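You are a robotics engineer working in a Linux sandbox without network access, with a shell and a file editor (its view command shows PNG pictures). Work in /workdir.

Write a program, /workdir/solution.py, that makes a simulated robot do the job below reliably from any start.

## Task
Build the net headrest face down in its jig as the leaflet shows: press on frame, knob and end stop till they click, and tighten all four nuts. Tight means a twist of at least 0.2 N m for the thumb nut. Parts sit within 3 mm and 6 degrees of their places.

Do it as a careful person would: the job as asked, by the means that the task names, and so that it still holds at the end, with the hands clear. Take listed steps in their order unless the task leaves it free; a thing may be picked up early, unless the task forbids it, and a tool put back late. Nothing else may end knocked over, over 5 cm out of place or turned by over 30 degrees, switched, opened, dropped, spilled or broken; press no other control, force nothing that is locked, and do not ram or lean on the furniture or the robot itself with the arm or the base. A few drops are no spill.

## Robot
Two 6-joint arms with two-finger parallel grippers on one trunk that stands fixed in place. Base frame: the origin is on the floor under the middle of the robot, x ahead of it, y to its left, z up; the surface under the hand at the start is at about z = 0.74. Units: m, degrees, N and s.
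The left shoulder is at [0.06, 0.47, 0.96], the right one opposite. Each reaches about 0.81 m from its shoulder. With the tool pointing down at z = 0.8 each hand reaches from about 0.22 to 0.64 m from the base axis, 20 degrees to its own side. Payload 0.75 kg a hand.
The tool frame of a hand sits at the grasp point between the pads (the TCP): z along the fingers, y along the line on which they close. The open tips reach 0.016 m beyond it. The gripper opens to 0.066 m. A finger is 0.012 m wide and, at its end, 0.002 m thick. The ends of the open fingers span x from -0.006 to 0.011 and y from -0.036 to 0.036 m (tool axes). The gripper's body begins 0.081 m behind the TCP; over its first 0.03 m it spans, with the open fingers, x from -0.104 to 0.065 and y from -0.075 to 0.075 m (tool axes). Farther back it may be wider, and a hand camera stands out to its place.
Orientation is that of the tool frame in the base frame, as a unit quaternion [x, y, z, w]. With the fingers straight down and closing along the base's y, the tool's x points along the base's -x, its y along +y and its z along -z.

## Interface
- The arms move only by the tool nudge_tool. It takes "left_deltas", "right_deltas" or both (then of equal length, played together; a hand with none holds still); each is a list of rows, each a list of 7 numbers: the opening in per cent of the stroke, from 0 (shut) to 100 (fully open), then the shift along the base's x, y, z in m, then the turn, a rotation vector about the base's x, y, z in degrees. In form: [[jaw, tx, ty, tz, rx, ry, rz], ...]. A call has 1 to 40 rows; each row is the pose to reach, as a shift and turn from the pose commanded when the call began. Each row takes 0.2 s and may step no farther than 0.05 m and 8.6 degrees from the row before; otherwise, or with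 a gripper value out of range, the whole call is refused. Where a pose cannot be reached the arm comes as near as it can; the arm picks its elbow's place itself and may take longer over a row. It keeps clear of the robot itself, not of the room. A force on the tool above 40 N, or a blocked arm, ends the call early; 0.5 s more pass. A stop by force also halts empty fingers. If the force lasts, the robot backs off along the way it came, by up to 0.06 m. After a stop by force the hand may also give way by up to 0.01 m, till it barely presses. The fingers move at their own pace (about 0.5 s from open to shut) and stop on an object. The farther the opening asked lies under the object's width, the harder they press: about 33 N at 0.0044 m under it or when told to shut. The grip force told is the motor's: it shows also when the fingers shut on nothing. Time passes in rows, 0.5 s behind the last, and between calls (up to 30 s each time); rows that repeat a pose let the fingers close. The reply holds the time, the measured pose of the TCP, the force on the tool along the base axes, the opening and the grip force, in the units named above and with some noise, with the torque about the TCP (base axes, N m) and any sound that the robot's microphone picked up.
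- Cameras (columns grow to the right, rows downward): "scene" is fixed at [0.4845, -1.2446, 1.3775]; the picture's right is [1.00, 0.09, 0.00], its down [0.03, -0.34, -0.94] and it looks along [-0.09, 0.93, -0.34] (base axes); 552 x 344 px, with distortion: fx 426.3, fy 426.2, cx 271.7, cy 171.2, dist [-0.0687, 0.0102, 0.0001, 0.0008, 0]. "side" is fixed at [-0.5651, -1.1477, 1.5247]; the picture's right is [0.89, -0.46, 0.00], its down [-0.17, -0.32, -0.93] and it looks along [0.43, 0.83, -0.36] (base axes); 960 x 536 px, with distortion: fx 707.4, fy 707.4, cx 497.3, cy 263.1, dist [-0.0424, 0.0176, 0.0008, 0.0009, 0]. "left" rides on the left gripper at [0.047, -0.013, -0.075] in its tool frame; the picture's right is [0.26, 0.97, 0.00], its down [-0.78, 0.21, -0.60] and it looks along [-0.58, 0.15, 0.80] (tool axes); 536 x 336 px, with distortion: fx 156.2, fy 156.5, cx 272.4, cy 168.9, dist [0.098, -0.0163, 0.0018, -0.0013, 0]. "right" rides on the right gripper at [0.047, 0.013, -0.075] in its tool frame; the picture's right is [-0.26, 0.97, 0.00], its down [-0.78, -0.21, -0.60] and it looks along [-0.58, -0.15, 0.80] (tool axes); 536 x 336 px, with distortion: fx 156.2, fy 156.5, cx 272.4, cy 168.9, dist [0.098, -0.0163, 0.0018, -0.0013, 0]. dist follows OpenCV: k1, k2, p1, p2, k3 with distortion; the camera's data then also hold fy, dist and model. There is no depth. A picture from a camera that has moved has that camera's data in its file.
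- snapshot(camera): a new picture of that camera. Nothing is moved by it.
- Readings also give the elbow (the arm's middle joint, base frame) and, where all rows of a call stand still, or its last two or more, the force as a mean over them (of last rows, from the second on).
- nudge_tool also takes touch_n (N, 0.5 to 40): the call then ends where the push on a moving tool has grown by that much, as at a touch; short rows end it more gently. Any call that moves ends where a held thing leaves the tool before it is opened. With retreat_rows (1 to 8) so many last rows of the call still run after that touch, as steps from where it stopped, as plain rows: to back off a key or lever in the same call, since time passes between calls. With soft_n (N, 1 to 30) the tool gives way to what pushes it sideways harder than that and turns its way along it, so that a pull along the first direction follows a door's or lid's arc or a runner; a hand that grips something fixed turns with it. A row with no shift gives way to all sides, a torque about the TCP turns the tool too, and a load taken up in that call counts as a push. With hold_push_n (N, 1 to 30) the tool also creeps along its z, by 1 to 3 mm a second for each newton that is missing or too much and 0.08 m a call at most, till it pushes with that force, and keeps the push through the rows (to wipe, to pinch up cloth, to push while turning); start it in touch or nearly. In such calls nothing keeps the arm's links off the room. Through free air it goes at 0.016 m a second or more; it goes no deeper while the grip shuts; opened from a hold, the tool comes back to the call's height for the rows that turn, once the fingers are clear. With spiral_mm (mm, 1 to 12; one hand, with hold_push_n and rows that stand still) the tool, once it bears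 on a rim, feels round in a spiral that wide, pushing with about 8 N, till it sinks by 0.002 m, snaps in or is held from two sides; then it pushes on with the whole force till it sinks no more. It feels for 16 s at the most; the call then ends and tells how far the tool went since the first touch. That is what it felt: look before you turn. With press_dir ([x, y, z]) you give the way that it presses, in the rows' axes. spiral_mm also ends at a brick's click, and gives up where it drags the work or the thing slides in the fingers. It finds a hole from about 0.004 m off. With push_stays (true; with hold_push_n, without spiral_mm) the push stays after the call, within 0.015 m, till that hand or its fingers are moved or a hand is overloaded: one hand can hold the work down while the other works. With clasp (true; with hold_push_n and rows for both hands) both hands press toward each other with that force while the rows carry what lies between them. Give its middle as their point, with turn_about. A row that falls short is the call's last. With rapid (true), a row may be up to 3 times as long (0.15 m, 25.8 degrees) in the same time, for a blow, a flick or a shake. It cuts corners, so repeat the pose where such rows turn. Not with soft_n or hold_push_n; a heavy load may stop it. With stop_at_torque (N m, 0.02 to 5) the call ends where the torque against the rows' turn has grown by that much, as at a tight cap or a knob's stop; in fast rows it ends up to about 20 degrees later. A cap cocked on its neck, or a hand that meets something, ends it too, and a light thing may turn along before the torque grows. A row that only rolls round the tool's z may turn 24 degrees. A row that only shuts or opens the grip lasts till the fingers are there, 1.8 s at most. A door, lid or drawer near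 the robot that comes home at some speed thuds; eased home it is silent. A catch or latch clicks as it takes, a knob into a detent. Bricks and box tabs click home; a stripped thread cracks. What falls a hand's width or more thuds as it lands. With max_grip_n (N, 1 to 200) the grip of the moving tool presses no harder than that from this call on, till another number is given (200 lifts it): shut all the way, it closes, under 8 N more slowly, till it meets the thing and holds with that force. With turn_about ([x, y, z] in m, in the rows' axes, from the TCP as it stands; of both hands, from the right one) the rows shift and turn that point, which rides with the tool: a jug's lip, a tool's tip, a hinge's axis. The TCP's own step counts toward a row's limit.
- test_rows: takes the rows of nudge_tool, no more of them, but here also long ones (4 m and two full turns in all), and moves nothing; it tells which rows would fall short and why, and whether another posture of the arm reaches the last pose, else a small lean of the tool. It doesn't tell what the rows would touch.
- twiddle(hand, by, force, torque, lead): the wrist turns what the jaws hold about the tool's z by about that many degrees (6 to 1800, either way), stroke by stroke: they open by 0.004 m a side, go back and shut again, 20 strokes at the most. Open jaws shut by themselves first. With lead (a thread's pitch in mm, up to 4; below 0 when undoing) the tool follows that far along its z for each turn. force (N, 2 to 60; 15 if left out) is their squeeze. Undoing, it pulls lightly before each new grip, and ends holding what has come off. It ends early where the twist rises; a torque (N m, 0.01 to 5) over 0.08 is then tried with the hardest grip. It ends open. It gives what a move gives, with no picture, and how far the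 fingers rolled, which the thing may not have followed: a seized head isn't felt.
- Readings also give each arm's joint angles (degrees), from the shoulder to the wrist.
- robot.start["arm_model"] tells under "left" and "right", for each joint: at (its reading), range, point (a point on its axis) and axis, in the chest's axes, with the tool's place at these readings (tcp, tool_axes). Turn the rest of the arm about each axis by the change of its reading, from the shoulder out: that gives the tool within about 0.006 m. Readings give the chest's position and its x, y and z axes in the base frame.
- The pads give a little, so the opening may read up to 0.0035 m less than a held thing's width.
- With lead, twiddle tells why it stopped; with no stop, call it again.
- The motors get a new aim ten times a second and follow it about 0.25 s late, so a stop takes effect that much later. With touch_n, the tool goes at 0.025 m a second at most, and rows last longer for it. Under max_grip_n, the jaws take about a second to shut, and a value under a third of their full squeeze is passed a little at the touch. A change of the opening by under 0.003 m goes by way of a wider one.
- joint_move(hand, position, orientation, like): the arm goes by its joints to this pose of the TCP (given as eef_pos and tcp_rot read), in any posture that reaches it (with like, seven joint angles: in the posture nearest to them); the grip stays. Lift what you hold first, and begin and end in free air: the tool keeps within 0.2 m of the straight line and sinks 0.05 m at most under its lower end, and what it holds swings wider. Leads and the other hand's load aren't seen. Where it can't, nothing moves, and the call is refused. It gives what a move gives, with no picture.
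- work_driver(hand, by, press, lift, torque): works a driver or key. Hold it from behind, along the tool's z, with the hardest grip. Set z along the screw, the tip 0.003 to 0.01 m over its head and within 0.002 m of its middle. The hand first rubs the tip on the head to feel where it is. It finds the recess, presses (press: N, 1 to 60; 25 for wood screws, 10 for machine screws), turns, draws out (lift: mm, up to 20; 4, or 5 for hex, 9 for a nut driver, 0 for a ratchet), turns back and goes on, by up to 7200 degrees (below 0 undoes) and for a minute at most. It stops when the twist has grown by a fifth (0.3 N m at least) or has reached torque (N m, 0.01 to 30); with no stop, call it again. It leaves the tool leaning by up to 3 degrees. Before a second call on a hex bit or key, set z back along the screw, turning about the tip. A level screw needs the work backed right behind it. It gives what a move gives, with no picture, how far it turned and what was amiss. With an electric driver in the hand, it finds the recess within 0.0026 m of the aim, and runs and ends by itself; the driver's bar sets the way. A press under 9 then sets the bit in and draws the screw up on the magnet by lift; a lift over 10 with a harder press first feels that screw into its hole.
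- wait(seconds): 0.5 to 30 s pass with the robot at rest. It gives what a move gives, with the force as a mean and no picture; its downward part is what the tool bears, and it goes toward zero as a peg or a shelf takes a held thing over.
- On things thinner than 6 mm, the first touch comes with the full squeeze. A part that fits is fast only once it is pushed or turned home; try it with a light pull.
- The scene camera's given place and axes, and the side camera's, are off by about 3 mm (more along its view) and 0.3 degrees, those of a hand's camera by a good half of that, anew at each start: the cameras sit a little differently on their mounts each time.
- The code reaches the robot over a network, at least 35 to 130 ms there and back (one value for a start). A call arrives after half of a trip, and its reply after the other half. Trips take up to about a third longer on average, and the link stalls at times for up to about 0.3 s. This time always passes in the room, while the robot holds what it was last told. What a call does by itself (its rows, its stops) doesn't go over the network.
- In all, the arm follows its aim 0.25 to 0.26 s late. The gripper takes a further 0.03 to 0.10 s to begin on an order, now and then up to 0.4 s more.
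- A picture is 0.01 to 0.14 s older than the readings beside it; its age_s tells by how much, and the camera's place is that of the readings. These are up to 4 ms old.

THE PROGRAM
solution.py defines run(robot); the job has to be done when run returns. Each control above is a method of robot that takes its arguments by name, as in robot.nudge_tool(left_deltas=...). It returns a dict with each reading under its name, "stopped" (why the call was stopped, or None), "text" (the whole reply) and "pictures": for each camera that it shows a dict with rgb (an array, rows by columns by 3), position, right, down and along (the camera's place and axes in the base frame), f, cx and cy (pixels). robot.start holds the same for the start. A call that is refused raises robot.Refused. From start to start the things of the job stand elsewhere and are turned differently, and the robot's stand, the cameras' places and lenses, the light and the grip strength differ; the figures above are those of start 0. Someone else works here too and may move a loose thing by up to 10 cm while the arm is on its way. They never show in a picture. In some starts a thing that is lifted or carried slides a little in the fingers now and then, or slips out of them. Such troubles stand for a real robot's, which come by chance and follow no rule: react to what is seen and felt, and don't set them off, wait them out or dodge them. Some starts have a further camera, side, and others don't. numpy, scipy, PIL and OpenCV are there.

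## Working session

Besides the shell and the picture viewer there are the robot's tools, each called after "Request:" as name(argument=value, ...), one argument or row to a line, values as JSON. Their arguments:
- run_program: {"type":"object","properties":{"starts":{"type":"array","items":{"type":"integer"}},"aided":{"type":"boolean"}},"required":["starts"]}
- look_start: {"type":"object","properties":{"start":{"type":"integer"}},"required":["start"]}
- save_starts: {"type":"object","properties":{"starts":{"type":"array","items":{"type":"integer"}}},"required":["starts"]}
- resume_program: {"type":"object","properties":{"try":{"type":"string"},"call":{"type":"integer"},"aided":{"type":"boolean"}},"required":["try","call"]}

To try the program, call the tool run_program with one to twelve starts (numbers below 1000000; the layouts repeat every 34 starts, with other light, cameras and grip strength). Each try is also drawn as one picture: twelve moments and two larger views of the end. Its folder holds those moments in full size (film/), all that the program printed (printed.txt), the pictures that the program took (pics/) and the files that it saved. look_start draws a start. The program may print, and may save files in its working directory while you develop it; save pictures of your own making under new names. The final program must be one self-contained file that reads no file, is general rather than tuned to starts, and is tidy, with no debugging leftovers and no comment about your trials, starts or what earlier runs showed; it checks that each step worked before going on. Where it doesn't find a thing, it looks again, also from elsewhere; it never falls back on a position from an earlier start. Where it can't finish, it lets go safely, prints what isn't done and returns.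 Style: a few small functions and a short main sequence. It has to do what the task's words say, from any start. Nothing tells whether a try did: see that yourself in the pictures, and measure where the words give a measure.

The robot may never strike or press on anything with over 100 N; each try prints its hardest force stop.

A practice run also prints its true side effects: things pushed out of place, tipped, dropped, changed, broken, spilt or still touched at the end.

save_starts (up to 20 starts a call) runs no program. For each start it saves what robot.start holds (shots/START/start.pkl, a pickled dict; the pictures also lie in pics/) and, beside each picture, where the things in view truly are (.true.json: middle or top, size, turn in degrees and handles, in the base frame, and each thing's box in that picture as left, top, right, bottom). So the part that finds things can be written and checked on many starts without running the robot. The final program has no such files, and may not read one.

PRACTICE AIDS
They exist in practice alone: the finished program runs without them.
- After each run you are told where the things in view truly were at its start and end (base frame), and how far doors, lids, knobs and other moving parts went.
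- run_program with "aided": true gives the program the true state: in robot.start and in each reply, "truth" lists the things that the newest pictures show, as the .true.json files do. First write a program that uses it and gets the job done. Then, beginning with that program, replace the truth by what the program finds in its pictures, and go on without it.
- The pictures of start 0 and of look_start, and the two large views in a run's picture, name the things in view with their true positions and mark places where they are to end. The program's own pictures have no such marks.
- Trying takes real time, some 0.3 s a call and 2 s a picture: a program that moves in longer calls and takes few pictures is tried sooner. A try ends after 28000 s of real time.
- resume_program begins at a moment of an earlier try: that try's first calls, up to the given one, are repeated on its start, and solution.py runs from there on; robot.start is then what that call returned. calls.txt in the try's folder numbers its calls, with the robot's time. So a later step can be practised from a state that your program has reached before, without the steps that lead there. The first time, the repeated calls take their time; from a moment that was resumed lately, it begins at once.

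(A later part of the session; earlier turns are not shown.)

```bash
cd /workdir/dev; cat src/i_build.py src/b_parts.py
```

```text
# ---------------------------------------------------------------- handling

def track_held(cell, arm, view):
    """Measures how the held part sits in the fingers, in which it may have slid down or swung."""
    part, pads = arm.held, arm.tool() @ shift(*PAD)
    part.pose, downward = arm.tool() @ inv(arm.anchor), np.r_[pads[2, :3] * [1, 0, 1], 0, 0, 0]
    firm = np.diag(np.square([0.8, 0.6, 0.25, 1, 1.5, 1])) + 0.7 * np.outer(downward, downward)
    sliding = np.diag(np.square([2, 0.6, 2, 1.5, 9, 1.5])) + 16 * np.outer(downward, downward)
    pose, share = cell.locate([view], part, firm, pads)
    slid, slid_share = cell.locate([view], part, sliding, pads, 20)
    note('held', to_twist(inv(pads) @ pose @ inv(part.pose) @ pads), share, to_twist(inv(pads) @ slid @ inv(part.pose) @ pads), slid_share)
    moved = np.subtract(*(view.project(apply(each, part.kind.balls[:, :3])) for each in (slid, pose)))
    gain = slid_share - share + (contrast(view, Part(part.kind, slid)) - contrast(view, Part(part.kind, pose))) / 2
    risen = max((slid @ inv(pose) @ pads - pads)[2, 3], 0)
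    if slid_share > 0.45 and gain > 0.15 + 0.04 * risen and np.median(np.linalg.norm(moved, axis=1)) > 2:
        pose, arm.anchor = slid, inv(slid) @ arm.tool()
    part.pose, arm.grip = pose, inv(pose) @ arm.tool()


def pick_up(cell, plan):
    arm, part = cell.arms[plan.hand], plan.part
    note('plan', part.kind.name, plan.hand, plan.cost, plan.grip[:3, 3], Rotation.from_matrix(plan.grip[:3, :3]).as_euler('ZXY', True), plan.goal[:3, 3])
    arm.jaws, part.pose = plan.opening, plan.start
    clear = apply(part.pose, part.kind.balls[:, :3])[:, 2].max() - apply(part.pose @ plan.grip, PAD)[2] + 14
    least = 0.31 + part.kind.size.max() / 1400
    for height, doubt, reach in ((clear + 50, 6, 18), (clear + 12, 2.5, 10), (clear - 3, 1.5, 8)):
        if height > clear + 20:
            cell.travel(arm, shift(z=height) @ part.pose @ plan.grip)
        else:
            arm.glide(shift(z=height) @ part.pose @ plan.grip, learn=True)
        pose, share = cell.locate([cell.look(arm)], part, [doubt, doubt, 0.5, 0.25, 0.25, doubt], reach=reach)
        note('seen', offset(part.pose, pose), share)
        if share < least:
            cell.forget(part, part.fallen())
            raise Trouble(f"the {part.kind.name} isn't where it was")
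        if part.kind.size.max() > 150:
            least = max(least, share - 0.27)
        part.pose = levelled(part.kind, part.pose, pose)
    part.pose = pose
    arm.glide(pose @ plan.grip, step=7)
    note('at grip', offset(pose @ plan.grip, arm.tool()))
    if 1.8 < np.linalg.norm(offset(pose @ plan.grip, arm.tool())[:3]) < 6:
        arm.glide(pose @ plan.grip)
        note('closer', offset(pose @ plan.grip, arm.tool()))
    arm.set_jaws(0)
    note('width', arm.opening, plan.width, offset(pose @ plan.grip, arm.tool()))
    if abs(arm.opening + 1.5 - plan.width) > 3.5:
        cell.forget(part, dropped=True)
        raise Trouble(f"the fingers missed the {part.kind.name}")
    pads = plan.grip @ shift(*PAD)
    slack = to_twist(inv(pose @ pads) @ arm.tool() @ shift(*PAD))
    arm.held = part
    arm.grip = arm.anchor = pads @ from_twist(slack * [1, 0, 1, 0, 1, 0]) @ inv(shift(*PAD))
    arm.lift(30)
    track_held(cell, arm, cell.look(arm))


def let_go(arm):
    arm.held = None
    arm.set_jaws(arm.opening + 8)
    arm.lift(40)


def put_down(cell, arm, spot, doubtful):
    """Lays the held part on a spot; where it is doubtful how it then lies, it will be looked at again."""
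    part = arm.held
    cell.travel(arm, shift(z=20) @ spot @ laying_grip(arm, spot))
    track_held(cell, arm, cell.look(arm))
    arm.glide(*shift(z=[10, -1]) @ spot @ laying_grip(arm, spot), step=6, short=9)
    part.pose = levelled(part.kind, spot, part.pose)
    let_go(arm)
    if doubtful:
        cell.forget(part, dropped=True)


def find_seat(cell, views, seat):
    """Where the pictures show a seat, whose base has some play."""
    pose, _ = cell.locate(views, cell.fitted(seat.base), [0.7, 0.7, 0.2, 0.05, 0.05, 0.3], seat.place(), 4)
    return pose @ seat.pose


def sight(cell, arm, seat, twin):
    """The tool pose that puts the held part, turned by twin, into its seat, from a picture of both."""
    view = cell.look(arm)
    track_held(cell, arm, view)
    tips = min(4, 130 / np.abs(arm.held.kind.balls).max()) * np.mgrid[-1:1:9j, -1:1:9j].reshape(2, -1)
    goals = find_seat(cell, [view], seat) @ twin @ turn("x", tips[0]) @ turn("y", tips[1]) @ arm.grip
    short = -cell.calibration.room(arm.hand, shift(z=-4) @ goals)
    goal = goals[np.argmin(np.hypot(*tips) + 5 * short.clip(0))]
    if clearance(shift(z=seat.sunk) @ goal, gripper_balls(arm.opening), cell.bodies(arm.held)) < -3:
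        raise Trouble(f"the {seat.kind.name} has slid too far in the fingers")
    return goal


def push_home(cell, arm, seat, twin, goal, slack):
    """Pushes a part down its guides, harder each time, and tells whether it clicked or came to the bottom."""
    x, y, z = offset(goal, arm.tool())[:3]
    bottom = shift(x, y, min(seat.sunk or -4, z - 1.5)) @ goal
    for push in seat.snaps or (0, 3):
        arm.glide(bottom, step=4, short=9, push=push)
        landed = offset(sight(cell, arm, seat, twin) @ inv(arm.grip), arm.held.pose)
        note('down', landed, seat.sunk, cell.clicks())
        down = landed[2] < seat.sunk + slack and np.hypot(*landed[:2]) < 5 and np.abs(landed[3:]).max() < 7
        if cell.clicks() > 0 or down and not seat.snaps:
            return True
        if np.hypot(*landed[:2]) > 3.5 or landed[2] < -3:
            return False
    return landed[2] < 1.5


def insert(cell, arm, seat, twin):
    """Sets the held part into its guides, trying round the spot where it lands on their rim."""
    hover, pushes = seat.entry + 3 + 0.02 * np.abs(seat.kind.balls).max(), 0
    cell.travel(arm, shift(z=hover + 25) @ seat.place() @ twin @ arm.grip)
    if offset(seat.place(), arm.held.pose)[2] < seat.entry:
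        raise Trouble(f"the {arm.hand} arm doesn't reach")
    arm.glide(shift(z=hover + 8) @ sight(cell, arm, seat, twin), step=8, learn=True)
    goal = sight(cell, arm, seat, twin)
    for attempt in range(16):
        aim = shift(*apply(turn("z", 137.5 * attempt), (0.45 * np.sqrt(attempt) * (attempt % 4 > 0), 0, 0)))
        arm.glide(*shift(z=[hover + 6, hover]) @ aim @ goal, step=7, learn=True)
        goal = sight(cell, arm, seat, twin)
        arm.glide(shift(z=seat.entry - 7) @ aim @ goal, step=3)
        landed = offset(goal @ inv(arm.grip), arm.held.pose)
        note('in', aim[:2, 3], landed, seat.entry)
        skid = max(np.hypot(*landed[:2]) - 2, 0) * bool(seat.snaps)
        if cell.clicks() > 0 or landed[2] + skid < seat.entry - 2.5 + 0.1 * attempt:
            if push_home(cell, arm, seat, twin, goal, min(2.7 + attempt / 4, 4)):
                return
            pushes += 1
            if pushes == (2 if seat.snaps else 6):
                break
    raise Trouble(f"the {seat.kind.name} doesn't go into its place")


def move_aside(cell, plan):
    fallen = plan.part.fallen()
    pick_up(cell, plan)
    put_down(cell, cell.arms[plan.hand], plan.goal, doubtful=fallen)


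def fetch(cell, seat):
    """Picks a part up in a grip that can bring it to its seat, and returns the plan for that."""
    for detours_left in range(9, -1, -1):
        find_missing(cell)
        plan, last = plan_next(cell, seat, detours_left)
        if last:
            pick_up(cell, plan)
            return plan
        move_aside(cell, plan)
    raise Trouble(f"no hand gets a grip on the {seat.kind.name}")


def sits_right(cell, arm, part, proud):
    """Whether a part is level in its seat and proud by so much, seen from where the hand is or else from all round."""
    def shown_by(views, least):
        part.pose = due = find_seat(cell, views, part.seat) @ shift(z=proud)
        pose, share = cell.locate(views, part, [0.8, 0.8, 2.5, 3, 3, 1.5])
        error = offset(due @ shift(*part.kind.middle), pose @ shift(*part.kind.middle))
        note('rest', error, share)
        part.pose = part.seat.place() @ shift(z=proud)
        rise = error[2] + np.radians(np.abs(error[[4, 3]])) @ part.kind.size[:2] / 2
        square = np.abs(error[3:]).max() < (8.5 if part.kind is TILT_PAWL else 5) and rise < slack + 2
        return share > least and -4 < error[2] < slack and np.hypot(*error[:2]) < 3.5 and square

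    slack, tips_easily = 6 if part.kind is CUSHION else 2.8, part.kind in (TILT_PAWL, LINER)
    if not tips_easily and shown_by([cell.look(arm)], 0.6):
        return True
    return shown_by(look_round(cell, part.middle(), 130 + part.kind.size.max() / 3), 0.56 if tips_easily else 0.4)


def bring(cell, seat):
    """Brings a part to its seat and leaves it there."""
    plan = fetch(cell, seat)
    arm, part = cell.arms[plan.hand], plan.part
    if seat.snaps:
        arm.clicks -= cell.clicks()
    try:
        insert(cell, arm, seat, inv(seat.place()) @ plan.goal)
    except Trouble:
        if cell.clicks() < 1:
            raise
    part.seat, part.fitter, part.pose = seat, arm, seat.place() @ shift(z=part.proud())
    arm.clicks -= bool(seat.snaps)
    let_go(arm)
    return part


def press_home(cell):
    """Presses with the fingertips on the parts that have to click, while a click is due; tells whether none is."""
    for seat, spot in 2 * [(seat, spot) for seat in SEATS[::-1] if cell.seated(seat) for spot in seat.spots]:
        if cell.clicks() < 0 and (plan := plan_press(cell, apply(seat.place(), spot))):
            arm, tool = cell.arms[plan[0]], plan[1]
            arm.jaws = 4
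            cell.travel(arm, shift(z=25) @ tool)
            cell.look(arm)
            for push in seat.snaps:
                if cell.clicks() < 0:
                    arm.glide(shift(z=-3) @ tool, step=5, short=9, push=push)
                    note('press', seat.kind.name, spot, push, offset(tool, arm.tool()), tilt_of(-tool), cell.clicks())
            arm.lift(35)
    return cell.clicks() >= 0


def stroke(arm, nut, tools, torque, slow=False):
    """Grips a nut afresh and turns it through the tool's poses; tells whether its twist rose to the torque."""
    def reached():
        return np.argmin([np.linalg.norm(offset(arm.tool(), tool)) for tool in tools])

    tools, starting = shift(z=max(nut.proud(), 1.2)) @ tools, nut.turned < 450
    arm.glide(*tools[reached()::-1], step=6, learn=True)
    if np.linalg.norm(offset(arm.tool(), tools[0])[:3]) > 3:
        note('again', offset(tools[0], arm.tool()))
        arm.glide(*shift(z=[14, 0]) @ tools[0], step=6, learn=True)
    arm.set_jaws(0)
    if abs(arm.opening - 24.5) > 2.5 or nut.turned > 4000:
        raise Trouble("a thumb nut doesn't screw down")
    stopped = not arm.glide(*shift(z=-1) @ tools[1:7 if slow else None], short=9, bear=4.5 * starting,
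                            swing=2 if slow else 3.8 if starting else 7.6, stop_at_torque=torque)
    nut.turned += SWING * reached()
    note('turn', arm.opening, reached(), offset(tools[reached()], arm.tool()), torque, stopped)
    arm.set_jaws(NUT_JAWS)
    return stopped


def tighten(cell, nut):
    """Spins a nut down stroke by stroke till it is tight, and proves that with a slow, harder stroke."""
    hand, tools = plan_strokes(cell, nut, nut.seat.place())
    arm, tight = cell.arms[hand], False
    note('strokes', hand, len(tools), tools[0][:3, 2])
    arm.jaws = NUT_JAWS
    cell.travel(arm, shift(z=34) @ tools[0])
    tools = shift(*offset(nut.seat.place(), find_seat(cell, [cell.look(arm)], nut.seat))[:2]) @ tools
    while not tight:
        tight = stroke(arm, nut, tools, 0.22) and any(stroke(arm, nut, tools, torque, True) for torque in (0.32, 0.23))
    arm.lift(40)
    note('turned', nut.turned)
    if not sits_right(cell, arm, nut, 0):
        raise Trouble("a thumb nut is stiff before it is down")


def fit_part(cell, seat):
    part = cell.seated(seat) or bring(cell, seat)
    if not (press_home(cell) if seat.snaps else part.turned > 720 or sits_right(cell, part.fitter, part, part.proud())):
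        cell.forget(part, dropped=True)
        raise Trouble(f"the {part.kind.name} doesn't sit right")
    if part.kind is NUT:
        tighten(cell, part)
    if not press_home(cell):
        raise Trouble("a part that came loose doesn't click again")


def recover(cell):
    """Lays down what a hand still holds, and opens and lifts the hands."""
    for arm in cell.arms.values():
        for _ in range(3):
            with contextlib.suppress(Trouble):
                if arm.held and arm.opening > 5:
                    arm.lift(35)
                    put_down(cell, arm, plan_laying(cell, arm), doubtful=True)
        if arm.held:
            cell.forget(arm.held, dropped=True)
        if arm.jaws == 0:
            with contextlib.suppress(Trouble):
                let_go(arm)


# ---------------------------------------------------------------- the kit

# How a solid's side and top differ from what lies behind them in a picture.
WOOD, DARK, LIGHT, BLUE, RED, SHADED, WHITE, GREY, YELLOW, ANY, UNSEEN = range(11)
WARMER, YELLOWER, BLUER, REDDER = (1, 0, -1), (0.8, 0.4, -0.9), (-1, 0, 1), (1, -0.5, -0.5)
LIGHTER, DARKER, EITHER = (0.33,) * 3, (-0.33,) * 3, (0, 0, 0)
TINTS = np.array([(WARMER, WARMER), (DARKER, DARKER), (LIGHTER, LIGHTER), (BLUER, BLUER), (REDDER, REDDER),
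                  (DARKER, LIGHTER), (EITHER, LIGHTER), (DARKER, EITHER), (YELLOWER, YELLOWER),
                  (EITHER, EITHER), (EITHER, EITHER)])

BOTH = (-1, 1)
ACROSS = turn("x", 90)
HALF_TURN, ROUND = (0, 180), tuple(range(0, 360, 20))


def disc(x, y, diameter):
    return x, y, diameter, diameter, diameter / 2


def mark(paint, rect, z):
    """A flat patch on top of a part or, at a height of zero, on its underside."""
    return Solid(paint, rect, (z - 0.05,), frame=turn("y", 0 if z else 180))


def stud(x, y, foot, top):
    return Solid(ANY, disc(x, y, 5.6), (foot, top - 1.5, (top, 1)))


Look = collections.namedtuple("Look", "height tones marks", defaults=[()])
Look.__doc__ = """The height of what shows of a part from above, the ranges of its lightness, warmth and redness
against the table's, and points that are lighter than they would be with the part turned round."""
BLACK, STEEL = ((-9, -0.3), (0.02, 0.45), (-0.2, 0.3)), ((-0.5, 0.4), (0.07, 0.45), (-0.2, 0.3))
PALE = (-0.4, 9), (0.1, 0.45), (-0.2, 0.3)
COBALT, SPONGE = ((-0.8, 9), (-9, -0.12), (-9, 9)), ((-0.7, 9), (0.5, 1.05), (-9, -0.2))
ORANGE, SCARLET = ((-9, 9), (0.8, 9), (-0.3, 0.4)), ((-9, 9), (0.6, 9), (0.45, 9))


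class Kind:
    """A kind of part, as it stands in the headrest, with its origin in the middle of its underside.

    grips are (x, y, height of the fingertips, top of the gripped faces, direction of closing, width, cost);
    twins are the turns that leave the part looking the same; rest is how it lies on the table, and rests are
    all the ways that it can: right way up, on a side and upside down. The hands keep out of what is beneath it,
    tell holds faint edges by which its two faces can be told apart, and lean is the hand's tilt that shows it best.
    """

    def __init__(self, name, look, solids, grips, twins=(0,), count=1, rest=np.eye(4), beneath=(), tell=(), lean=-8):
        self.name, self.shape, self.grips = name, Shape(*solids), np.array(grips, float)
        self.look, self.twins, self.count, self.room = look, twins, count, Shape(*solids, *beneath)
        self.tell, self.lean = Shape(*tell) if tell else None, lean
        self.middle, points = (self.shape.low + self.shape.high) / 2, self.shape.edges[:, :3]
        points = points[np.unique(np.rint(points / 14), axis=0, return_index=True)[1]]
        self.balls, self.size = np.c_[points, np.full(len(points), 3.0)], self.shape.high - self.shape.low
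        self.rest, sides = self.laid(rest), [self.laid(turn(axis, 90 * j)) for axis in "xy" for j in BOTH]
        sides = [side for side in sides[::min(len(twins), 4)] if abs(side[2, :3] @ self.size) < 60]
        self.rests = [self.rest], sides, [self.laid(turn("x", 180))]

    def laid(self, turned):
        """The pose of the part, so turned, on the table with its middle over the origin."""
        lowest = apply(turned, self.shape.edges[:, :3])[:, 2].min()
        return shift(*-apply(turned, self.middle)[:2], -lowest) @ turned

    def lookalikes(self):
        """The quarter and half turns round its middle after which the part fills much the same room, twins aside."""
        turns = {}
        for angles in itertools.product(range(0, 360, 90), repeat=3):
            turned = np.rint(turn("x", angles[0]) @ turn("y", angles[1]) @ turn("z", angles[2]))
            heading = turned[:3, 0] if len(self.twins) == 1 else np.abs(turned[:3, 0]) * (self.twins != ROUND)
            if np.allclose(np.abs(turned[:3, :3]) @ self.size, self.size, rtol=0.2):
                turns.setdefault((*turned[:3, 2], *heading), shift(*self.middle) @ turned @ shift(*-self.middle))
        return list(turns.values())


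JIG = Kind("jig", None,
           [Solid(WOOD, (0, 0, 155.2, 295.3, 8), (0, 9.6)),
            Solid(WOOD, (-124.75, 0, 129.5, 129.3, 8), (0, 9.6)),
            Solid(GREY, (-149.8, 0, 39.6, 103.7, 3), (9.6, 55.8)),
            *[Solid(WHITE, (65.9 * i, 70 * j, 9.1, 29.1, 3), (9.6, 16.6, (18.3, 1.3))) for i in BOTH for j in BOTH],
            *[Solid(WHITE, (0, 135.9 * j, 29.1, 9.1, 3), (9.6, 16.6, (18.3, 1.3))) for j in BOTH],
            *[Solid(ANY, disc(-149.8, 38 * j, 7.7), (55.8, 61.7, (64.5, 1.5))) for j in BOTH]], [])

PANEL = Kind("net panel",
             Look(14, ((-9, -0.35), (-9, 0.45), (-9, 9)),
                  [(x, 83.5 * j, 13) for x in (-36, -28, -20, -12) for j in BOTH]),
             [Solid(DARK, (0, 0, 120, 260, 35.5), (0, 16), [(0, 0, 89.4, 229.3, 22.5)]),
              Solid(UNSEEN, (0, 0, 100, 240, 26), (-0.5, 3)),
              *[Solid(SHADED, disc(0, 122.2 * j, 6.5), (16, 21.3, (23.3, 1))) for j in BOTH],
              *[Solid(LIGHT, (-27.1, 83.5 * j, 35.6, 3.5, 0), (11, 13)) for j in BOTH],
              *[Solid(LIGHT, (-11.05, 75.4 * j, 3.5, 16.2, 0), (11, 13)) for j in BOTH]],
             [(52.4 * i, y, 5, 16, 90, 15.3, (y / 24) ** 2) for i in BOTH for y in range(-60, 61, 20)]
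             + [(x, 122.3 * j, 10.5, 16, 0, 15.3, 12) for j in BOTH for x in (-12, 12)])
CUSHION = Kind("cushion", Look(18, SPONGE), [Solid(YELLOW, (0, 0, 28, 160, 4.2), (0, 18.1, (22, 3.9)))],
               [(0, y, 8, 18.5, 90, 28, abs(y) / 30) for y in (-50, -25, 0, 25, 50)], HALF_TURN)
FRAME = Kind("frame", Look(12, BLACK),
             [Solid(DARK, (0, 0, 123.2, 263.5, 38), (0, 14.3), [(18, 0, 52.3, 225, 18.4)]),
              *[Solid(SHADED, (x, y, dx + 5, dy + 5, 0), (14.3, 22.4), [(x, y, dx, dy, 0)])
                for x, y, dx, dy in ((-42.1, 40.2, 25.2, 17.2), (-42.1, -40.2, 25.2, 17.2), (-21.3, 0, 15.2, 25.2))],
              *[Solid(SHADED, disc(-42.1, 64.3 * j, 17.4), (14.3, 31.7)) for j in BOTH],
              *[stud(-42.1, 64.3 * j, 31.7, 58) for j in BOTH]],
             [(-34.9, y, 3, 14.3, 90, 53.5, abs(y / 22) ** 3) for y in range(-60, 61, 15)]
             + [(-21.3, 0, 15.8, 22.4, 0, 30.2, 9)])
TILT_PAWL = Kind("tilt pawl", Look(10, ORANGE), [Solid(RED, (0, 0, 14, 24, 1.8), (0, 13.4))],
                 [(0, 0, 5, 13, 0, 24, 0), (0, 0, 5, 13, 90, 14, 0.3)], HALF_TURN,
                 tell=[mark(ANY, (2 * i, 0, 2, 18, 0), 13.4) for i in BOTH])
LINER = Kind("liner", Look(12, PALE),
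             [Solid(WHITE, (0, 7.9, 24, 15.8, 0), (-8.1, 8.1), [disc(0, 16, 12.8)], ACROSS),
              *[mark(LIGHT, (9.2 * i, 0, 5.4, 16, 0.5), 15.8) for i in BOTH]],
             [(0, 0, 5.5, 15.6, 90, 24, 0), (0, 0, 4.5, 11, 0, 16, 1.5)], HALF_TURN, 2)
SADDLE = Kind("saddle", Look(22, BLACK),
              [Solid(DARK, (0, 0, 43.8, 108, 6), (0, 8)),
               *[Solid(DARK, (0, y * j, 43.8, 24, radius), (8, top)) for j in BOTH
                 for y, radius, top in ((42, 6, 36), (34.6, 0, 36), (20.3, 0, 20))],
               *[stud(0, 40 * j, 36, 61) for j in BOTH]],
              [(0, y * j, z, top, 90, 44, cost) for j in BOTH
               for y, z, top, cost in ((15, 8, 20, 0), (31, 21, 36, 0.7))]
              + [(0, 38.3 * j, 24, 36, 0, 31.4, 4) for j in BOTH],
              HALF_TURN)
LIFT_PAWL = Kind("lift pawl", Look(9, COBALT),
                 [Solid(BLUE, (0, 0, 60, 15.9, 0), (0, 11.3)),
                  *[Solid(BLUE, (30.55 * i, 0, 13.9, 25.8, 2.8), (0, 11.3)) for i in BOTH]],
                 [(0, 0, 5, 11.3, 0, 16, 1)] + [(33.5 * i, 0, 2.5, 11.3, 0, 26, 0) for i in BOTH], HALF_TURN,
                 tell=[mark(DARK, (23.9 * i, 0, 1.2, 14, 0), 0) for i in BOTH])
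POST = Kind("post", Look(25, STEEL),
            [Solid(ANY, (-93.5, 0, 197.4, 44, 3), (30, 44.5, (46, 1.5))),
             Solid(ANY, disc(0, 12, 11.6), (-50, 50), frame=ACROSS),
             Solid(ANY, disc(0, 12, 24), (-22, 22), frame=ACROSS),
             Hull(ANY, [(x, 22 * j, z) for j in BOTH
                        for x, z in ((5.2, 44.5), (11.7, 14.5), (-10, 13), (-34, 30), (-34, 44.5))]),
             *[Solid(SHADED, disc(x, 0, 8), (46, 52, (54, 1))) for x in (-50, -178)],
             *[mark(LIGHT, (x, 0, 1.8, 32, 0), 46) for x in (-65, -115, -165)]],
            [(x, 0, 32.5, 44.5, 0, 44, abs(x + 72) / 12) for x in (-72, -62, -50)],
            rest=turn("y", -8.9), beneath=[Solid(UNSEEN, (-95.5, 0, 195, 44, 5), (-46, 30))])
CLAMP = Kind("clamp", Look(11, PALE, [(x, y, 13) for x in BOTH for y in (-13, -11)]),
             [Solid(ANY, (0, 0, 26, 45, 5), (0, 11, (13, 1.4))), *[mark(ANY, (0, 0, 23, 42, 3.5), 13)] * 2,
              *[mark(DARK, disc(0, 11.8, 6.5), z) for z in (0, 13)] * 4],
             [(0, 7, 2.5, 11.5, 90, 26, 0), (0, 0, 2.5, 11.5, 0, 45, 1)]
             + [(0, 15 * j, 3.5, 11.5, 90, 26, 3) for j in BOTH], count=2, tell=[mark(ANY, (0, -9, 12, 18, 0), 0)])
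COVER = Kind("cover", Look(9, BLACK),
             [Solid(DARK, (0, 0, 44.2, 108, 6), (0, 9.2, (11.9, 2.7))),
              *[mark(DARK, disc(0, 40 * j, 7), 11.9) for j in BOTH]],
             [(0, y, 2.5, 9.5, 90, 44, abs(y) / 25) for y in (-25, 0, 25)], HALF_TURN)
NUT = Kind("thumb nut", Look(11, COBALT),
           [Solid(BLUE, disc(0, 0, 25.1), ((0, 2), 3, 12.5, (14, 1.5))),
            *[mark(WOOD, disc(0, 0, 9.8), z) for z in (0, 14)]],
           [(0, 0, 3.5, 12.5, 0, 26, 0)], ROUND, 4, tell=[mark(LIGHT, disc(0, 0, 17), 0)])
END_STOP = Kind("end stop", Look(11, SCARLET), [Solid(RED, disc(0, 0, 22), (0, 12.3, (13.8, 1.5)))],
                [(0, 0, 3.5, 12.3, 0, 22, 0)], ROUND, tell=[mark(DARK, disc(0, 0, 8.2), 0)], lean=8)
KNOB = Kind("knob", Look(25, PALE),
            [Solid(ANY, disc(0, 0, 19.5), (0, 20)), Solid(ANY, disc(0, 0, 27.5), (20, 25.8, (28, 2.2)))],
            [(0, 0, 17, 25.8, 0, 28, 0)], ROUND, lean=20)
KINDS = (PANEL, FRAME, POST, SADDLE, COVER, CUSHION, LIFT_PAWL, TILT_PAWL, END_STOP, NUT, CLAMP, KNOB, LINER)


class Seat:
    """Where a part goes on its base, how far above that it first meets its guides and where it is let go.

    snaps are the pushes, in newtons, to try on a part that has to click, and spots where a finger can press on it.
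    """

    def __init__(self, kind, base, pose, entry, sunk=0.0, snaps=(), spots=()):
        self.kind, self.base, self.pose, self.entry, self.sunk = kind, base, pose, entry, sunk
        self.snaps, self.spots = snaps, spots

    def place(self):
        """The part's pose in the finished headrest."""
        return self.pose if self.base is JIG else seat_of(self.base).place() @ self.pose


def seat_of(kind):
    return next(seat for seat in SEATS if seat.kind is kind)


SEATS = [Seat(PANEL, JIG, shift(0, 0, 10), 9),
         Seat(CUSHION, PANEL, shift(-28.7, 0, 2.3), 13.7, 6),
         Seat(FRAME, PANEL, shift(0, 0, 16), 9, snaps=(4, 9, 15),
              spots=((-47, 0, 14.3), (-30, 95, 14.3), (-30, -95, 14.3))),
         Seat(TILT_PAWL, FRAME, shift(-21.3, 0, 17.3), 5.2, 1.8),
         *[Seat(LINER, FRAME, shift(-42.1, 40.1 * j, 17.3), 5.2, 1.8) for j in BOTH],
         Seat(SADDLE, JIG, shift(-149.8, 0, 56.3), 7.5),
         Seat(LIFT_PAWL, SADDLE, shift(0, 0, 8), 12),
         Seat(POST, FRAME, shift(-42.1, 0, 20.2), 16),
         *[Seat(CLAMP, FRAME, shift(-42.1, 52.3 * j, 33) @ turn("z", 90 - 90 * j), 25) for j in BOTH],
         Seat(COVER, SADDLE, shift(0, 0, 36.7), 24.3),
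         *[Seat(NUT, FRAME, shift(-42.1, 64.3 * j, 46), 12, 5) for j in BOTH],
         *[Seat(NUT, SADDLE, shift(0, 40 * j, 49), 12, 5) for j in BOTH],
         Seat(KNOB, POST, shift(-50, 0, 46), 8, snaps=(2, 4, 7), spots=[(0, 0, 28)]),
         Seat(END_STOP, POST, shift(-178, 0, 46), 8, snaps=(2, 4, 6), spots=[(0, 0, 13.8)])]

# The part of the table that the post will overhang.
OVERHANG = Shape(Solid(UNSEEN, (-195, 0, 130, 130, 30), (0, 30)))

# Room to keep out of: round the leaflet (from the middle of its lower edge) and the robot's stand (base frame).
LEAFLET = Shape(Hull(UNSEEN, [(x, 225 * j, z) for j in BOTH for x, z in ((-6, 0), (88, 270), (250, 0), (250, 270))]))
STAND = Shape(Solid(UNSEEN, (0, 0, 350, 1500, 0), (700, 843)),
              *[Solid(UNSEEN, disc(60, 470 * j, 170), (840, 980)) for j in BOTH])

# One finger and its knuckle in the tool's frame, with y counted from the fingertip's inner face.
FINGER = np.array([(8.9, 0, 16), (0, 0, 16), (9, 1.2, 16), (0, 1.2, 16),
                   (21, 4, -40), (20.7, 24.5, -40), (-19, 4.5, -45), (-19, 25, -45)])
KNUCKLE = np.array([(x, y, z) for y in (5, 33) for x, z in
                    ((22, -39), (28.5, -48), (29.5, -54), (20, -66), (-19, -45), (-19, -85), (10, -85))])
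PAD, TIPS = (1.5, 0, 12.0), np.array([(-5.5, 0, 16), (9.5, 0, 16)])


def gripper_balls(opening):
    """Balls (x, y, z, radius) that fill the fingers and the hand."""
    balls = [(x, y, -96, 15) for x in (-8, 10) for y in range(-60, 61, 20)]
    balls += [(54, 12, -84, 13), (54, -12, -84, 13), (35, 0, -94, 13), (-80, 0, -120, 22), (-50, 0, -120, 25),
              (0, 0, -125, 32), (0, 0, -160, 30), (0, 0, -200, 35)]
    balls += [(x, y, z, 8) for x, z in ((-98, -103), (-104, -115)) for y in (-15, 0, 15)]
    for back in (0.8, 4, 8, 13, 19, 26, 35, 45, 56, 70, 86):
        inner, outer = min(0.08 * back, 5), min(1.5 + 0.45 * back, 33)
        radius = (outer - inner) / 2
        low, high = np.clip(-0.5 - 0.31 * back, -19, -5.5) + radius, min(9 + 0.24 * back, 29) - radius
        balls += [(x, j * (opening / 2 + inner + radius), 16 - back, radius)
                  for x in np.linspace(low, high, 3) for j in BOTH]
    return np.array(balls, float)
```

```bash
cd /workdir/dev; cat src/f_plan.py; cat ../runs/036_start163/printed.txt; cat ../runs/036_start167/printed.txt; cat ../runs/036_start179/printed.txt
```

```text
# ---------------------------------------------------------------- planning

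TILTS, ROLLS = np.arange(-56, 57, 8.0), (-14, -8, 0, 8, 14)
SPARES = ((20, 0), (11, 0.7), (6, 15))
DETOUR = 4.0
SWING, NUT_JAWS, THREAD = 7.5, 37.0, 5.7
FOLDING = np.array([0, -1, 1.2, 0, -0.2, 0])


def clearance(poses, balls, bodies, enough=10.0):
    """For each pose of the balls, their least distance from the bodies and the table, up to enough."""
    centres = apply(poses, balls[:, :3])
    radii = np.broadcast_to(balls[:, 3], centres.shape[:-1])
    gaps = np.minimum(centres[..., 2] - radii, enough)
    corners = list(itertools.product(*zip(centres.reshape(-1, 3).min(0), centres.reshape(-1, 3).max(0))))
    for shape, pose in bodies:
        box, margin = apply(inv(pose), corners), radii.max() + enough
        if (box.min(0) < shape.high + margin).all() and (box.max(0) > shape.low - margin).all():
            local = apply(inv(pose), centres)
            near = np.maximum(shape.low - local, local - shape.high).max(-1) - radii < gaps
            gaps[near] = np.minimum(gaps[near], shape.distance(local[near]) - radii[near])
    return gaps.min(-1)


def padded_gripper(opening, padding=5.0):
    """The gripper's balls, with more room to spare the farther they are from the fingertips."""
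    balls = gripper_balls(opening)
    balls[:, 3] += padding * (16 - balls[:, 2]).clip(0, 100) / 100
    return balls


def grip_pose(x, y, z, top, yaw, width, roll):
    """The tool's poses on a part for all the tilts, with the lowest corner of the fingertips at the height z."""
    opening = width * np.cos(np.radians(roll)) + (top - z) * np.sin(np.radians(abs(roll)))
    lean = turn("x", roll) @ turn("y", 180 - TILTS) @ inv(shift(*PAD))
    tips = apply(lean, TIPS - [0, np.sign(roll) * opening / 2, 0])
    aside = -np.sign(roll) * width / 2 - tips[..., 1].mean(-1)
    return shift(x, y) @ turn("z", yaw) @ shift(0, aside, z - tips[..., 2].min(-1)) @ lean, opening


@functools.cache
def grips_of(kind):
    """The tool poses, openings and costs of all the ways to hold a kind of part."""
    poses, openings, costs = [], [], []
    flips, rolls = (0,) if 180 in kind.twins else HALF_TURN, (0,) if kind.twins == ROUND else ROLLS
    for (x, y, z, top, yaw, width, cost), flip, roll in itertools.product(kind.grips, flips, rolls):
        if top - z - width * np.tan(np.radians(abs(roll))) > 2:
            grips, opening = grip_pose(x, y, z, top, yaw + flip, width, roll)
            fits = clearance(shift(z=100) @ grips, padded_gripper(opening + 12), [(kind.shape, shift(z=100))]) > 0
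            leaning = ((TILTS - kind.lean) / 30) ** 2 + (TILTS.clip(16) / 16 - 1) ** 2 / 2 + abs(roll) / 2
            poses += list(grips[fits])
            openings += [opening] * fits.sum()
            costs += list(cost + leaning[fits])
    return np.array(poses), np.array(openings), np.array(costs)


@functools.cache
def all_grips_of(kind):
    """The same with grips from all other sides too, for a part that has fallen over."""
    poses, openings, costs = map(list, grips_of(kind))
    length = kind.size * (kind.size == kind.size.max()) * (kind.size > 60)
    closings = [np.eye(4), ACROSS] + [turn("z", 90)] * (kind.twins != ROUND)
    for closing, angle, flip, back, share in itertools.product(
            closings, range(0, 360, 15), (0,) if 180 in kind.twins else HALF_TURN, (-2, 2.5, 5.5),
            (-0.3, 0, 0.3) if length.any() else (0,)):
        pose = (shift(*kind.middle + share * length) @ closing @ turn("y", angle) @ turn("z", flip)
                @ inv(shift(*PAD) @ shift(z=back)))
        x, y, z = (apply(inv(pose), kind.shape.skin[0]) - TIPS.mean(0)).T
        y = y[(z < -0.5) & (np.abs(x) < 7.5 - 0.3 * z)]
        if len(y) > 9 and np.ptp(y) < 48:
            pose = pose @ shift(y=(y.max() + y.min()) / 2)
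            if clearance(shift(z=300) @ pose, padded_gripper(np.ptp(y) + 12), [(kind.shape, shift(z=300))]) > 0:
                poses.append(pose)
                openings.append(int(np.ptp(y)))
                costs.append(1 + ((back + 2) / 5) ** 2 + 8 * abs(share))
    return np.array(poses), np.array(openings), np.array(costs)


@functools.cache
def skew_grips_of(kind):
    """The same with each grip leaning toward either finger too, for a part that has fallen into a narrow place."""
    poses, openings, costs = all_grips_of(kind)
    leans, skew = shift(*PAD) @ turn("x", [0, -12, 12]) @ inv(shift(*PAD)), np.array([[0], [1], [1]])
    return np.vstack(poses @ leans[:, None]), np.ravel(openings + 1.5 * skew), np.ravel(costs + 6 * skew)


def reach_costs(cell, hand, tools):
    room = np.minimum(*(cell.calibration.room(hand, shift(z=z) @ tools) for z in (-3, 30)))
    strain = 1.5 * (1 - room / 15).clip(0) ** 2 + 10 * (1 - room / 6).clip(0) ** 2
    return np.where(room > 0, (tilt_of(-tools) / 60) ** 4 + strain, np.inf)


def stand_costs(cell, hand, tools, balls):
    """What it costs that the robot, going by its own readings, would find the hand close to its stand."""
    read = links(hand, cell.calibration.readings(hand, tools).T)[-1]
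    return 30 * (1 - clearance(read, balls, [(STAND, np.eye(4))], 18) / 18) ** 2


def grip_costs(cell, hand, kind, ways, pose, bodies, spare, lowest=0.0):
    """For each twin and grip, what it costs to come down on a part at pose with jaws that are wider by spare."""
    grips, widths, _ = ways(kind)
    tools, tight = (pose @ turn("z", kind.twins))[:, None] @ grips, spare == SPARES[-1][0]
    costs = reach_costs(cell, hand, tools) + 1.5 * cell.repeats(hand, tools)
    for width in set(widths):
        some = np.isfinite(costs) & (widths == width)
        if some.any():
            balls = padded_gripper(min(width + spare, STROKE), 0 if tight else 5)
            gap = clearance(shift(z=[lowest, lowest + 12, 32]) @ tools[some][:, None], balls, bodies, 4).min(-1)
            cramped = 1.5 * (1 - gap / 4) ** 2 - 4 * gap.clip(None, 0) + stand_costs(cell, hand, tools[some], balls)
            costs[some] += np.where(gap > (-7 if tight else 0), cramped, np.inf)
    return costs


class Plan:
    """A way for one hand to take a part from one pose to another."""

    def __init__(self, cell, hand, part, start, goal, sunk=0.0):
        kind, hemmed_in = part.kind, part.distance(*cell.jig.body()) < 45
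        ways = grips_of if not part.fallen() else skew_grips_of if hemmed_in else all_grips_of
        (grips, widths, costs), bodies = ways(kind), cell.obstacles(part)
        take = np.array([grip_costs(cell, hand, kind, ways, start, bodies, spare) + extra
                         for spare, extra in SPARES[:2 + part.fallen()]])
        put = grip_costs(cell, hand, kind, ways, goal, bodies, 6.5, sunk)
        self.take_costs, self.put_costs = costs + take.min((0, 1)), costs + put.min(0)
        k = np.argmin(self.take_costs + put.min(0))
        spare, twin = np.unravel_index(take[..., k].argmin(), take.shape[:2])
        self.hand, self.part, self.cost = hand, part, self.take_costs[k] + put[:, k].min()
        self.grips = turn("z", kind.twins)[:, None] @ grips
        self.grip, self.width, self.opening = grips[k], widths[k], min(widths[k] + SPARES[spare][0], STROKE)
        self.start = start @ turn("z", kind.twins[twin])
        self.goal = goal @ turn("z", kind.twins[put[:, k].argmin()])


def cheapest(plans):
    return min(plans, key=lambda plan: plan.cost)


def plan_carry(cell, *what):
    return cheapest(Plan(cell, hand, *what) for hand in SHOULDERS)


def table_spots(kind, rest):
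    """Some poses in which a kind of part could rest on the table, and the points that it would cover there."""
    x, y, yaw = np.random.default_rng(0).uniform((-280, -480, 0), (90, 480, 360), (4000, 3)).T
    spots = shift(x, y) @ turn("z", yaw) @ rest
    covered = apply(spots, kind.balls[:, :3])[..., :2]
    on_table = ((covered > (-291, -570)) & (covered < (290, 570))).all((1, 2))
    return spots[on_table], covered[on_table]


def table_gaps(x, y, shape, pose):
    """How far the points of a grid on the table are from a body."""
    return shape.distance(apply(inv(pose), [level_grid(x, y, z) for z in (3, 25)])).min(0)


def room_beside(covered, shape, pose):
    """For each set of points on the table, their least distance from a body."""
    gaps = table_gaps(np.arange(-300, 300, 5), np.arange(-600, 600, 5), shape, pose)
    return values_at(gaps.T, (covered + [300, 600]) / 5).min(1)


def free_spots(cell, part, rest, reserved=()):
    """Poses in which a part could rest clear of everything, and what their lack of room costs."""
    spots, covered = table_spots(part.kind, rest)
    room = np.min([room_beside(covered, *body) for body in [*cell.obstacles(part), *reserved]], axis=0)
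    return spots[room > 12], (1 - room[room > 12] / 35).clip(0) * 2 + (-230 - spots[room > 12, 0, 3]).clip(0) / 40


def spot_costs(cell, plans, spots, costs):
    """Roughly what it costs to have a part on each spot in a hand, given each plan's costs of its grips."""
    options = []
    for plan, own in zip(plans, costs):
        own = np.broadcast_to(own, plan.grips.shape[:2]).ravel()
        some = np.argsort(own)[:16 + 2 * len(plan.grips)]
        tools = spots[:, None] @ plan.grips.reshape(-1, 4, 4)[some]
        total = reach_costs(cell, plan.hand, tools) + own[some]
        tools, total = tools[range(len(spots)), total.argmin(1)], total.min(1)
        if (reached := np.isfinite(total)).any():
            total[reached] += 5 * (clearance(tools[reached], padded_gripper(30), cell.obstacles(plan.part), 1) < -1)
        options.append(total)
    return np.min(options, axis=0)


def stopover_costs(cell, plans, spots):
    """Roughly what it costs to lay a part on each spot and to take it on from there."""
    return (spot_costs(cell, plans, spots, [plan.take_costs for plan in plans]) / 3
            + spot_costs(cell, plans, spots, [plan.put_costs for plan in plans]))


def plan_stopover(cell, part, seat, limit=np.inf, reserved=()):
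    """A carry to the free spot from which the part is best taken to its seat, if that costs less than limit."""
    plans, best = [Plan(cell, hand, part, part.pose, seat.place(), seat.sunk) for hand in SHOULDERS], None
    spots, cramped = free_spots(cell, part, part.kind.rest, reserved)
    guesses = stopover_costs(cell, plans, spots) + cramped
    for k in np.argsort(guesses)[:8]:
        if guesses[k] + 0.5 < limit:
            first = plan_carry(cell, part, part.pose, spots[k])
            second = plan_carry(cell, part, spots[k], seat.place(), seat.sunk)
            cost = max(first.cost / 3, first.cost - 6) + second.cost + cramped[k]
            if cost < limit:
                best, limit = first, cost
    return best


def plan_removal(cell, part, *reserved):
    """A carry to a spot where a part can wait for its turn."""
    return plan_stopover(cell, part, seat_of(part.kind), reserved=[(OVERHANG, np.eye(4)), *reserved])


def shut_in(cell, seat):
    """The loose parts that could hardly be taken any more once a seat is filled."""
    def cost(part, bodies):
        return min((grips_of(part.kind)[2] + grip_costs(cell, hand, part.kind, grips_of, part.pose, bodies, 16)).min()
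                   for hand in SHOULDERS)

    fixed, added = cell.obstacles(*cell.loose()), (seat.kind.room, seat.place())
    return [part for part in cell.loose() if part.kind is not seat.kind and part.distance(*added) < 170
            and (part.distance(*added) < 8 or cost(part, [*fixed, added]) > cost(part, fixed) + DETOUR)]


def plan_room(cell, part, spot, needed):
    """A carry that takes away the nearest of the other parts within the needed distance of this one at a spot."""
    gaps = {other: other.distance(part.kind.shape, spot) for other in cell.loose() if other is not part}
    moves = (plan_removal(cell, other, (part.kind.shape, spot))
             for other in sorted(gaps, key=gaps.get) if gaps[other] < needed)
    return next(filter(None, moves), None)


def plan_clearing(cell, part, plans):
    """A carry that makes room to grip a part, or else at a spot where it could change hands."""
    if np.isinf([plan.take_costs for plan in plans]).all():
        return plan_room(cell, part, part.pose, 120)
    spots, covered = table_spots(part.kind, part.kind.rest)
    free = np.min([room_beside(covered, *body) for body in cell.obstacles(*cell.loose())], axis=0) > 15
    crowd = sum(room_beside(covered[free], *other.body()) < 20 for other in cell.loose() if other is not part)
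    return plan_room(cell, part, spots[free][np.argmin(stopover_costs(cell, plans, spots[free]) + DETOUR * crowd)], 20)


def plan_righting(cell, part):
    """A carry that lays a fallen part in the open, right way up or else so that the next carry can turn it further."""
    plans, onward = [Plan(cell, hand, part, part.pose, part.pose) for hand in SHOULDERS], 0
    for rests in filter(None, part.kind.rests):
        options, leans = [(np.inf, None)], []
        for rest in rests:
            tools = rest @ plans[0].grips
            lean = np.where(clearance(tools, padded_gripper(30), []) > 0, (tilt_of(-tools) / 60) ** 4, np.inf)
            spots, guesses = free_spots(cell, part, rest, [(OVERHANG, np.eye(4))])
            guesses += spot_costs(cell, plans, spots, [plan.take_costs + lean for plan in plans])
            guesses += spot_costs(cell, plans, spots, [onward + lean] * 2)
            for k in np.argsort(guesses)[:min(4, np.isfinite(guesses).sum())]:
                there = [Plan(cell, hand, part, part.pose, spots[k]) for hand in SHOULDERS]
                cost = cheapest(there).cost + min((plan.put_costs + onward).min() for plan in there)
                options.append((cost + guesses[k] + apply(rest, part.kind.middle)[2] / 4, cheapest(there)))
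            leans.append(lean.min(0))
        if plan := min(options, key=lambda option: option[0])[1]:
            return plan
        onward = np.min(leans, axis=0)
    return None


def laying_grip(arm, rest):
    """The grip on the held part, swung back in the fingers as far as the hand needs to keep off the table."""
    grips = arm.grip @ shift(*PAD) @ turn("y", sorted(range(-60, 61, 3), key=abs)) @ inv(shift(*PAD))
    hand = np.array([ball for ball in gripper_balls(arm.opening) if ball[2] < -80])
    return grips[np.argmax(clearance(rest @ grips, hand, [], 14))]


def plan_laying(cell, arm):
    """A spot nearby where the hand can lay its part down, the way it holds it."""
    part = arm.held
    rests = [rest @ turn("z", twin) for rests in part.kind.rests for rest in rests for twin in part.kind.twins]
    spots, costs = free_spots(cell, part, max(rests, key=lambda rest: rest[2, :3] @ part.pose[2, :3]))
    tools = spots @ laying_grip(arm, spots[0])
    costs += reach_costs(cell, arm.hand, tools) + np.linalg.norm((spots - part.pose)[:, :2, 3], axis=1) / 150
    some = np.argsort(costs)[:200]
    gaps = clearance(shift(z=4) @ tools[some], padded_gripper(arm.opening + 10), cell.obstacles(part))
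    return spots[some[np.argmin(costs[some] - gaps)]]


def plan_next(cell, seat, detours_left):
    """The next carry toward filling a seat, and whether it is the last."""
    for part in filter(Part.fallen, cell.loose()):
        if plan := plan_righting(cell, part) or plan_room(cell, part, part.pose, 60):
            return plan, False
    for part in shut_in(cell, seat) if detours_left else ():
        if plan := plan_removal(cell, part):
            return plan, False
    plans = {part: [Plan(cell, hand, part, part.pose, seat.place(), seat.sunk) for hand in SHOULDERS]
             for part in cell.loose(seat.kind)}
    direct = cheapest(sum(plans.values(), []))
    limit = direct.cost - DETOUR
    best = min(plan.put_costs.min() for plan in plans[direct.part])
    if detours_left and limit > best:
        detours = [plan_stopover(cell, part, seat, limit) for part in plans]
        if limit > best + 2 * DETOUR and not any(detours):
            detours = [plan_clearing(cell, direct.part, plans[direct.part])]
        if any(detours):
            return cheapest(filter(None, detours)), False
    if np.isinf(limit):
        raise Trouble(f"no hand gets a grip on the {seat.kind.name}")
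    return direct, True


def plan_strokes(cell, nut, place):
    """The hand, and the tool's poses, for a long clockwise stroke round a nut's axis."""
    grips, _, costs = grips_of(NUT)
    tools, options = (place @ turn("z", -np.arange(0, 360, SWING)))[:, None] @ grips, []
    gaps = clearance(tools, padded_gripper(NUT_JAWS), cell.obstacles(nut), 4)
    cramped = np.where(gaps > 1, (1 - gaps / 4) ** 2, np.inf)
    for hand in SHOULDERS:
        worst = cost = costs + 2 * reach_costs(cell, hand, tools) + cramped
        for steps in range(1, 25):
            worst = np.maximum(worst, np.roll(cost, -steps, 0))
            first, k = np.unravel_index(worst.argmin(), worst.shape)
            options.append((worst[first, k] + 60 / steps, hand, np.roll(tools[:, k], -first, 0)[:steps + 1]))
    return min(options, key=lambda option: option[0])[1:]


def plan_press(cell, spot):
    """The hand, and the tool's pose, for bearing on a spot with the fingertips, if there is one."""
    tools = np.vstack([grip_pose(*spot, spot[2], yaw, 0, 0)[0] for yaw in range(0, 360, 15)])
    gaps = clearance(shift(z=7) @ tools, padded_gripper(4), cell.obstacles(), 6)
    options = [(cost + 6 - gap, hand, tool) for hand in SHOULDERS
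               for cost, gap, tool in zip(reach_costs(cell, hand, tools), gaps, tools) if gap > 1 and np.isfinite(cost)]
    return min(options, key=lambda option: option[0])[1:] if options else None


def skim(tools, balls, bodies, margin, lifts):
    """Raises the lifts of a row of tool poses till the balls pass over the bodies, on gentle slopes."""
    low = np.ones(len(tools), bool)
    for _ in range(32):
        if low.any():
            low[low] = clearance(shift(z=lifts[low]) @ tools[low], balls, bodies, margin) < margin - 0.1
            lifts = lifts + 6 * low
    heights, way = tools[:, 2, 3] + lifts, np.arange(len(tools))
    return (heights - 25 * (np.abs(way - way[:, None]) - 1).clip(0)).max(1) - tools[:, 2, 3]


def plan_path(cell, arm, goal):
    """Joint postures that lead the arm to the goal posture with room to spare, carrying what it holds low."""
    calibration, hand, bodies = cell.calibration, arm.hand, cell.obstacles(arm.held)
    balls, margin, options = padded_gripper(max(arm.opening, arm.jaws)), 24, []
    if arm.held:
        points = apply(inv(arm.grip), arm.held.kind.balls[:, :3])
        balls, margin = np.vstack([balls, np.c_[points, 1 + 0.12 * np.linalg.norm(points - PAD, axis=1)]]), 14
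    for fold in (0, 12, 25, 40):
        turned = np.abs(goal - arm.joints)
        shares = np.linspace(0, 1, 3 + int(max(turned[:3].max() / 3.5, turned.max() / 8, fold / 3)))[:, None]
        swing = arm.joints + shares * (goal - arm.joints) + np.sin(np.pi * shares) * fold * FOLDING
        tools, lifts = np.array([calibration.tool(hand, joints) for joints in swing]), np.zeros(len(swing))
        if arm.held:
            lifts[1:-1] = margin - clearance(tools[1:-1], balls, [], np.inf)
        tools = np.array([tools[0], *shift(z=skim(tools, balls, bodies, margin, lifts)) @ tools, tools[-1]])
        poses = np.vstack([steps_to(a, b, 40, 12) for a, b in zip(tools, tools[1:])])
        path = [limited(calibration.joints(hand, pose), *LIMITS) for pose in poses]
        gap = clearance(np.array([calibration.tool(hand, joints) for joints in path[:-1]]), balls, bodies).min()
        options.append((gap - fold / 20, path))
        if gap > 9:
            break
    return max(options, key=lambda option: option[0])[1]

Trying again: the right arm was held up (stopped in row 10 (right hand): the held thing left the tool; the commanded pose is now the measured one)
Trying again: no hand gets a grip on the post
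Trying again: no hand gets a grip on the post
Trying again: no hand gets a grip on the post
Trying again: no hand gets a grip on the post
Trying again: no hand gets a grip on the post
Trying again: no hand gets a grip on the post
Trying again: no hand gets a grip on the post
Trying again: no hand gets a grip on the post
Trying again: no hand gets a grip on the post
Trying again: no hand gets a grip on the post
Trying again: no hand gets a grip on the post
Not fitted: post, clamp, clamp, cover, thumb nut, thumb nut, thumb nut, thumb nut, knob, end stop
Trying again: the right arm was held up (stopped in row 2 (right hand): the held thing left the tool; the commanded pose is now the measured one)
Trying again: the liner doesn't go into its place
Trying again: the right arm was held up (stopped in row 20 (right hand): the held thing left the tool; the commanded pose is now the measured one)
Trying again: the saddle isn't to be seen
Trying again: the saddle isn't to be seen
Trying again: the saddle isn't to be seen
Trying again: the saddle isn't to be seen
Trying again: the saddle isn't to be seen
Trying again: the saddle isn't to be seen
Trying again: the saddle isn't to be seen
Trying again: the saddle isn't to be seen
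Trying again: the saddle isn't to be seen
Trying again: the saddle isn't to be seen
Trying again: the saddle isn't to be seen
Not fitted: saddle, lift pawl, post, clamp, clamp, cover, thumb nut, thumb nut, thumb nut, thumb nut, knob, end stop
Trying again: the liner isn't where it was
Trying again: the liner isn't to be seen
Trying again: the liner isn't to be seen
Trying again: the liner isn't to be seen
Trying again: the liner isn't to be seen
Trying again: the liner isn't where it was
Trying again: the liner isn't to be seen
Trying again: the left arm was held up (stopped in row 7 (left hand): the held thing left the tool; the commanded pose is now the measured one)
```

```bash
cd /workdir/runs/036_start163; ls; ls pics | wc -l; wc -l calls.txt; grep -n -i "left the\|stopped" calls.txt | cut -c1-300 | head; sed -n 1,5p calls.txt | cut -c1-300; ls film; ls pics | tail -12; ls /workdir/dev/*.py | tr '\n' ' '
```

```text
calls.txt
film
film.png
pics
printed.txt
solution.py
412
542 calls.txt
1 0.8 s joint_move
2 1.7 s joint_move
3 1.8 s snapshot
4 2.0 s snapshot
5 7.1 s nudge_tool
00_0s.png
01_51s.png
02_85s.png
03_131s.png
04_197s.png
05_279s.png
06_414s.png
07_517s.png
08_717s.png
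09_992s.png
10_1107s.png
11_1290s.png
574_right.json
574_right.png
580_right.json
580_right.png
582_right.json
582_right.png
584_right.json
584_right.png
588_right.json
588_right.png
590_right.json
590_right.png
/workdir/dev/a.py /workdir/dev/ag.py /workdir/dev/armfit.py /workdir/dev/ba.py /workdir/dev/boot.py /workdir/dev/cal.py /workdir/dev/cm.py /workdir/dev/d16.py /workdir/dev/dn.py /workdir/dev/dv.py /workdir/dev/dz.py /workdir/dev/e.py /workdir/dev/e1.py /workdir/dev/e30.py /workdir/dev/e31.py /workdir/dev/e32.py /workdir/dev/e33.py /workdir/dev/e34.py /workdir/dev/e36.py /workdir/dev/e37.py /workdir/dev/ed.py /workdir/dev/ends.py /workdir/dev/fc.py /workdir/dev/final.py /workdir/dev/final_030.py /workdir/dev/final_034.py /workdir/dev/final_036.py /workdir/dev/fr.py /workdir/dev/fr2.py /workdir/dev/fr3.py /workdir/dev/fs.py /workdir/dev/ft.py /workdir/dev/geo.py /workdir/dev/gr.py /workdir/dev/hd.py /workdir/dev/hs.py /workdir/dev/ins.py /workdir/dev/jigba.py /workdir/dev/jw.py /workdir/dev/lag.py /workdir/dev/lib.py /workdir/dev/main1.py /workdir/dev/main2.py /workdir/dev/main3.py /workdir/dev/main4.py /workdir/dev/main5.py /workdir/dev/main6.py /workdir/dev/mo.py /workdir/dev/mock.py /workdir/dev/mockx.py /workdir/dev/models.py /workdir/dev/mosaic.py /workdir/dev/nz.py /workdir/dev/old_kin.py /workdir/dev/pba.py /workdir/dev/po.py /workdir/dev/q.py /workdir/dev/q2.py /workdir/dev/rec.py /workdir/dev/rel.py /workdir/dev/rg.py /workdir/dev/rl.py /workdir/dev/rs.py /workdir/dev/rs2.py /workdir/dev/sh.py /workdir/dev/sl.py /workdir/dev/sn.py /workdir/dev/st.py /workdir/dev/sv.py /workdir/dev/sw.py /workdir/dev/t.py /workdir/dev/t2.py /workdir/dev/t3.py /workdir/dev/tail.py /workdir/dev/tl.py /workdir/dev/top.py /workdir/dev/tq.py /workdir/dev/tr.py /workdir/dev/truth.py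 /workdir/dev/vz.py /workdir/dev/x1.py /workdir/dev/x2.py /workdir/dev/x3.py /workdir/dev/x4.py /workdir/dev/x5.py /workdir/dev/x6.py /workdir/dev/x7.py /workdir/dev/x8.py /workdir/dev/x_head.py /workdir/dev/xlib.py 
```

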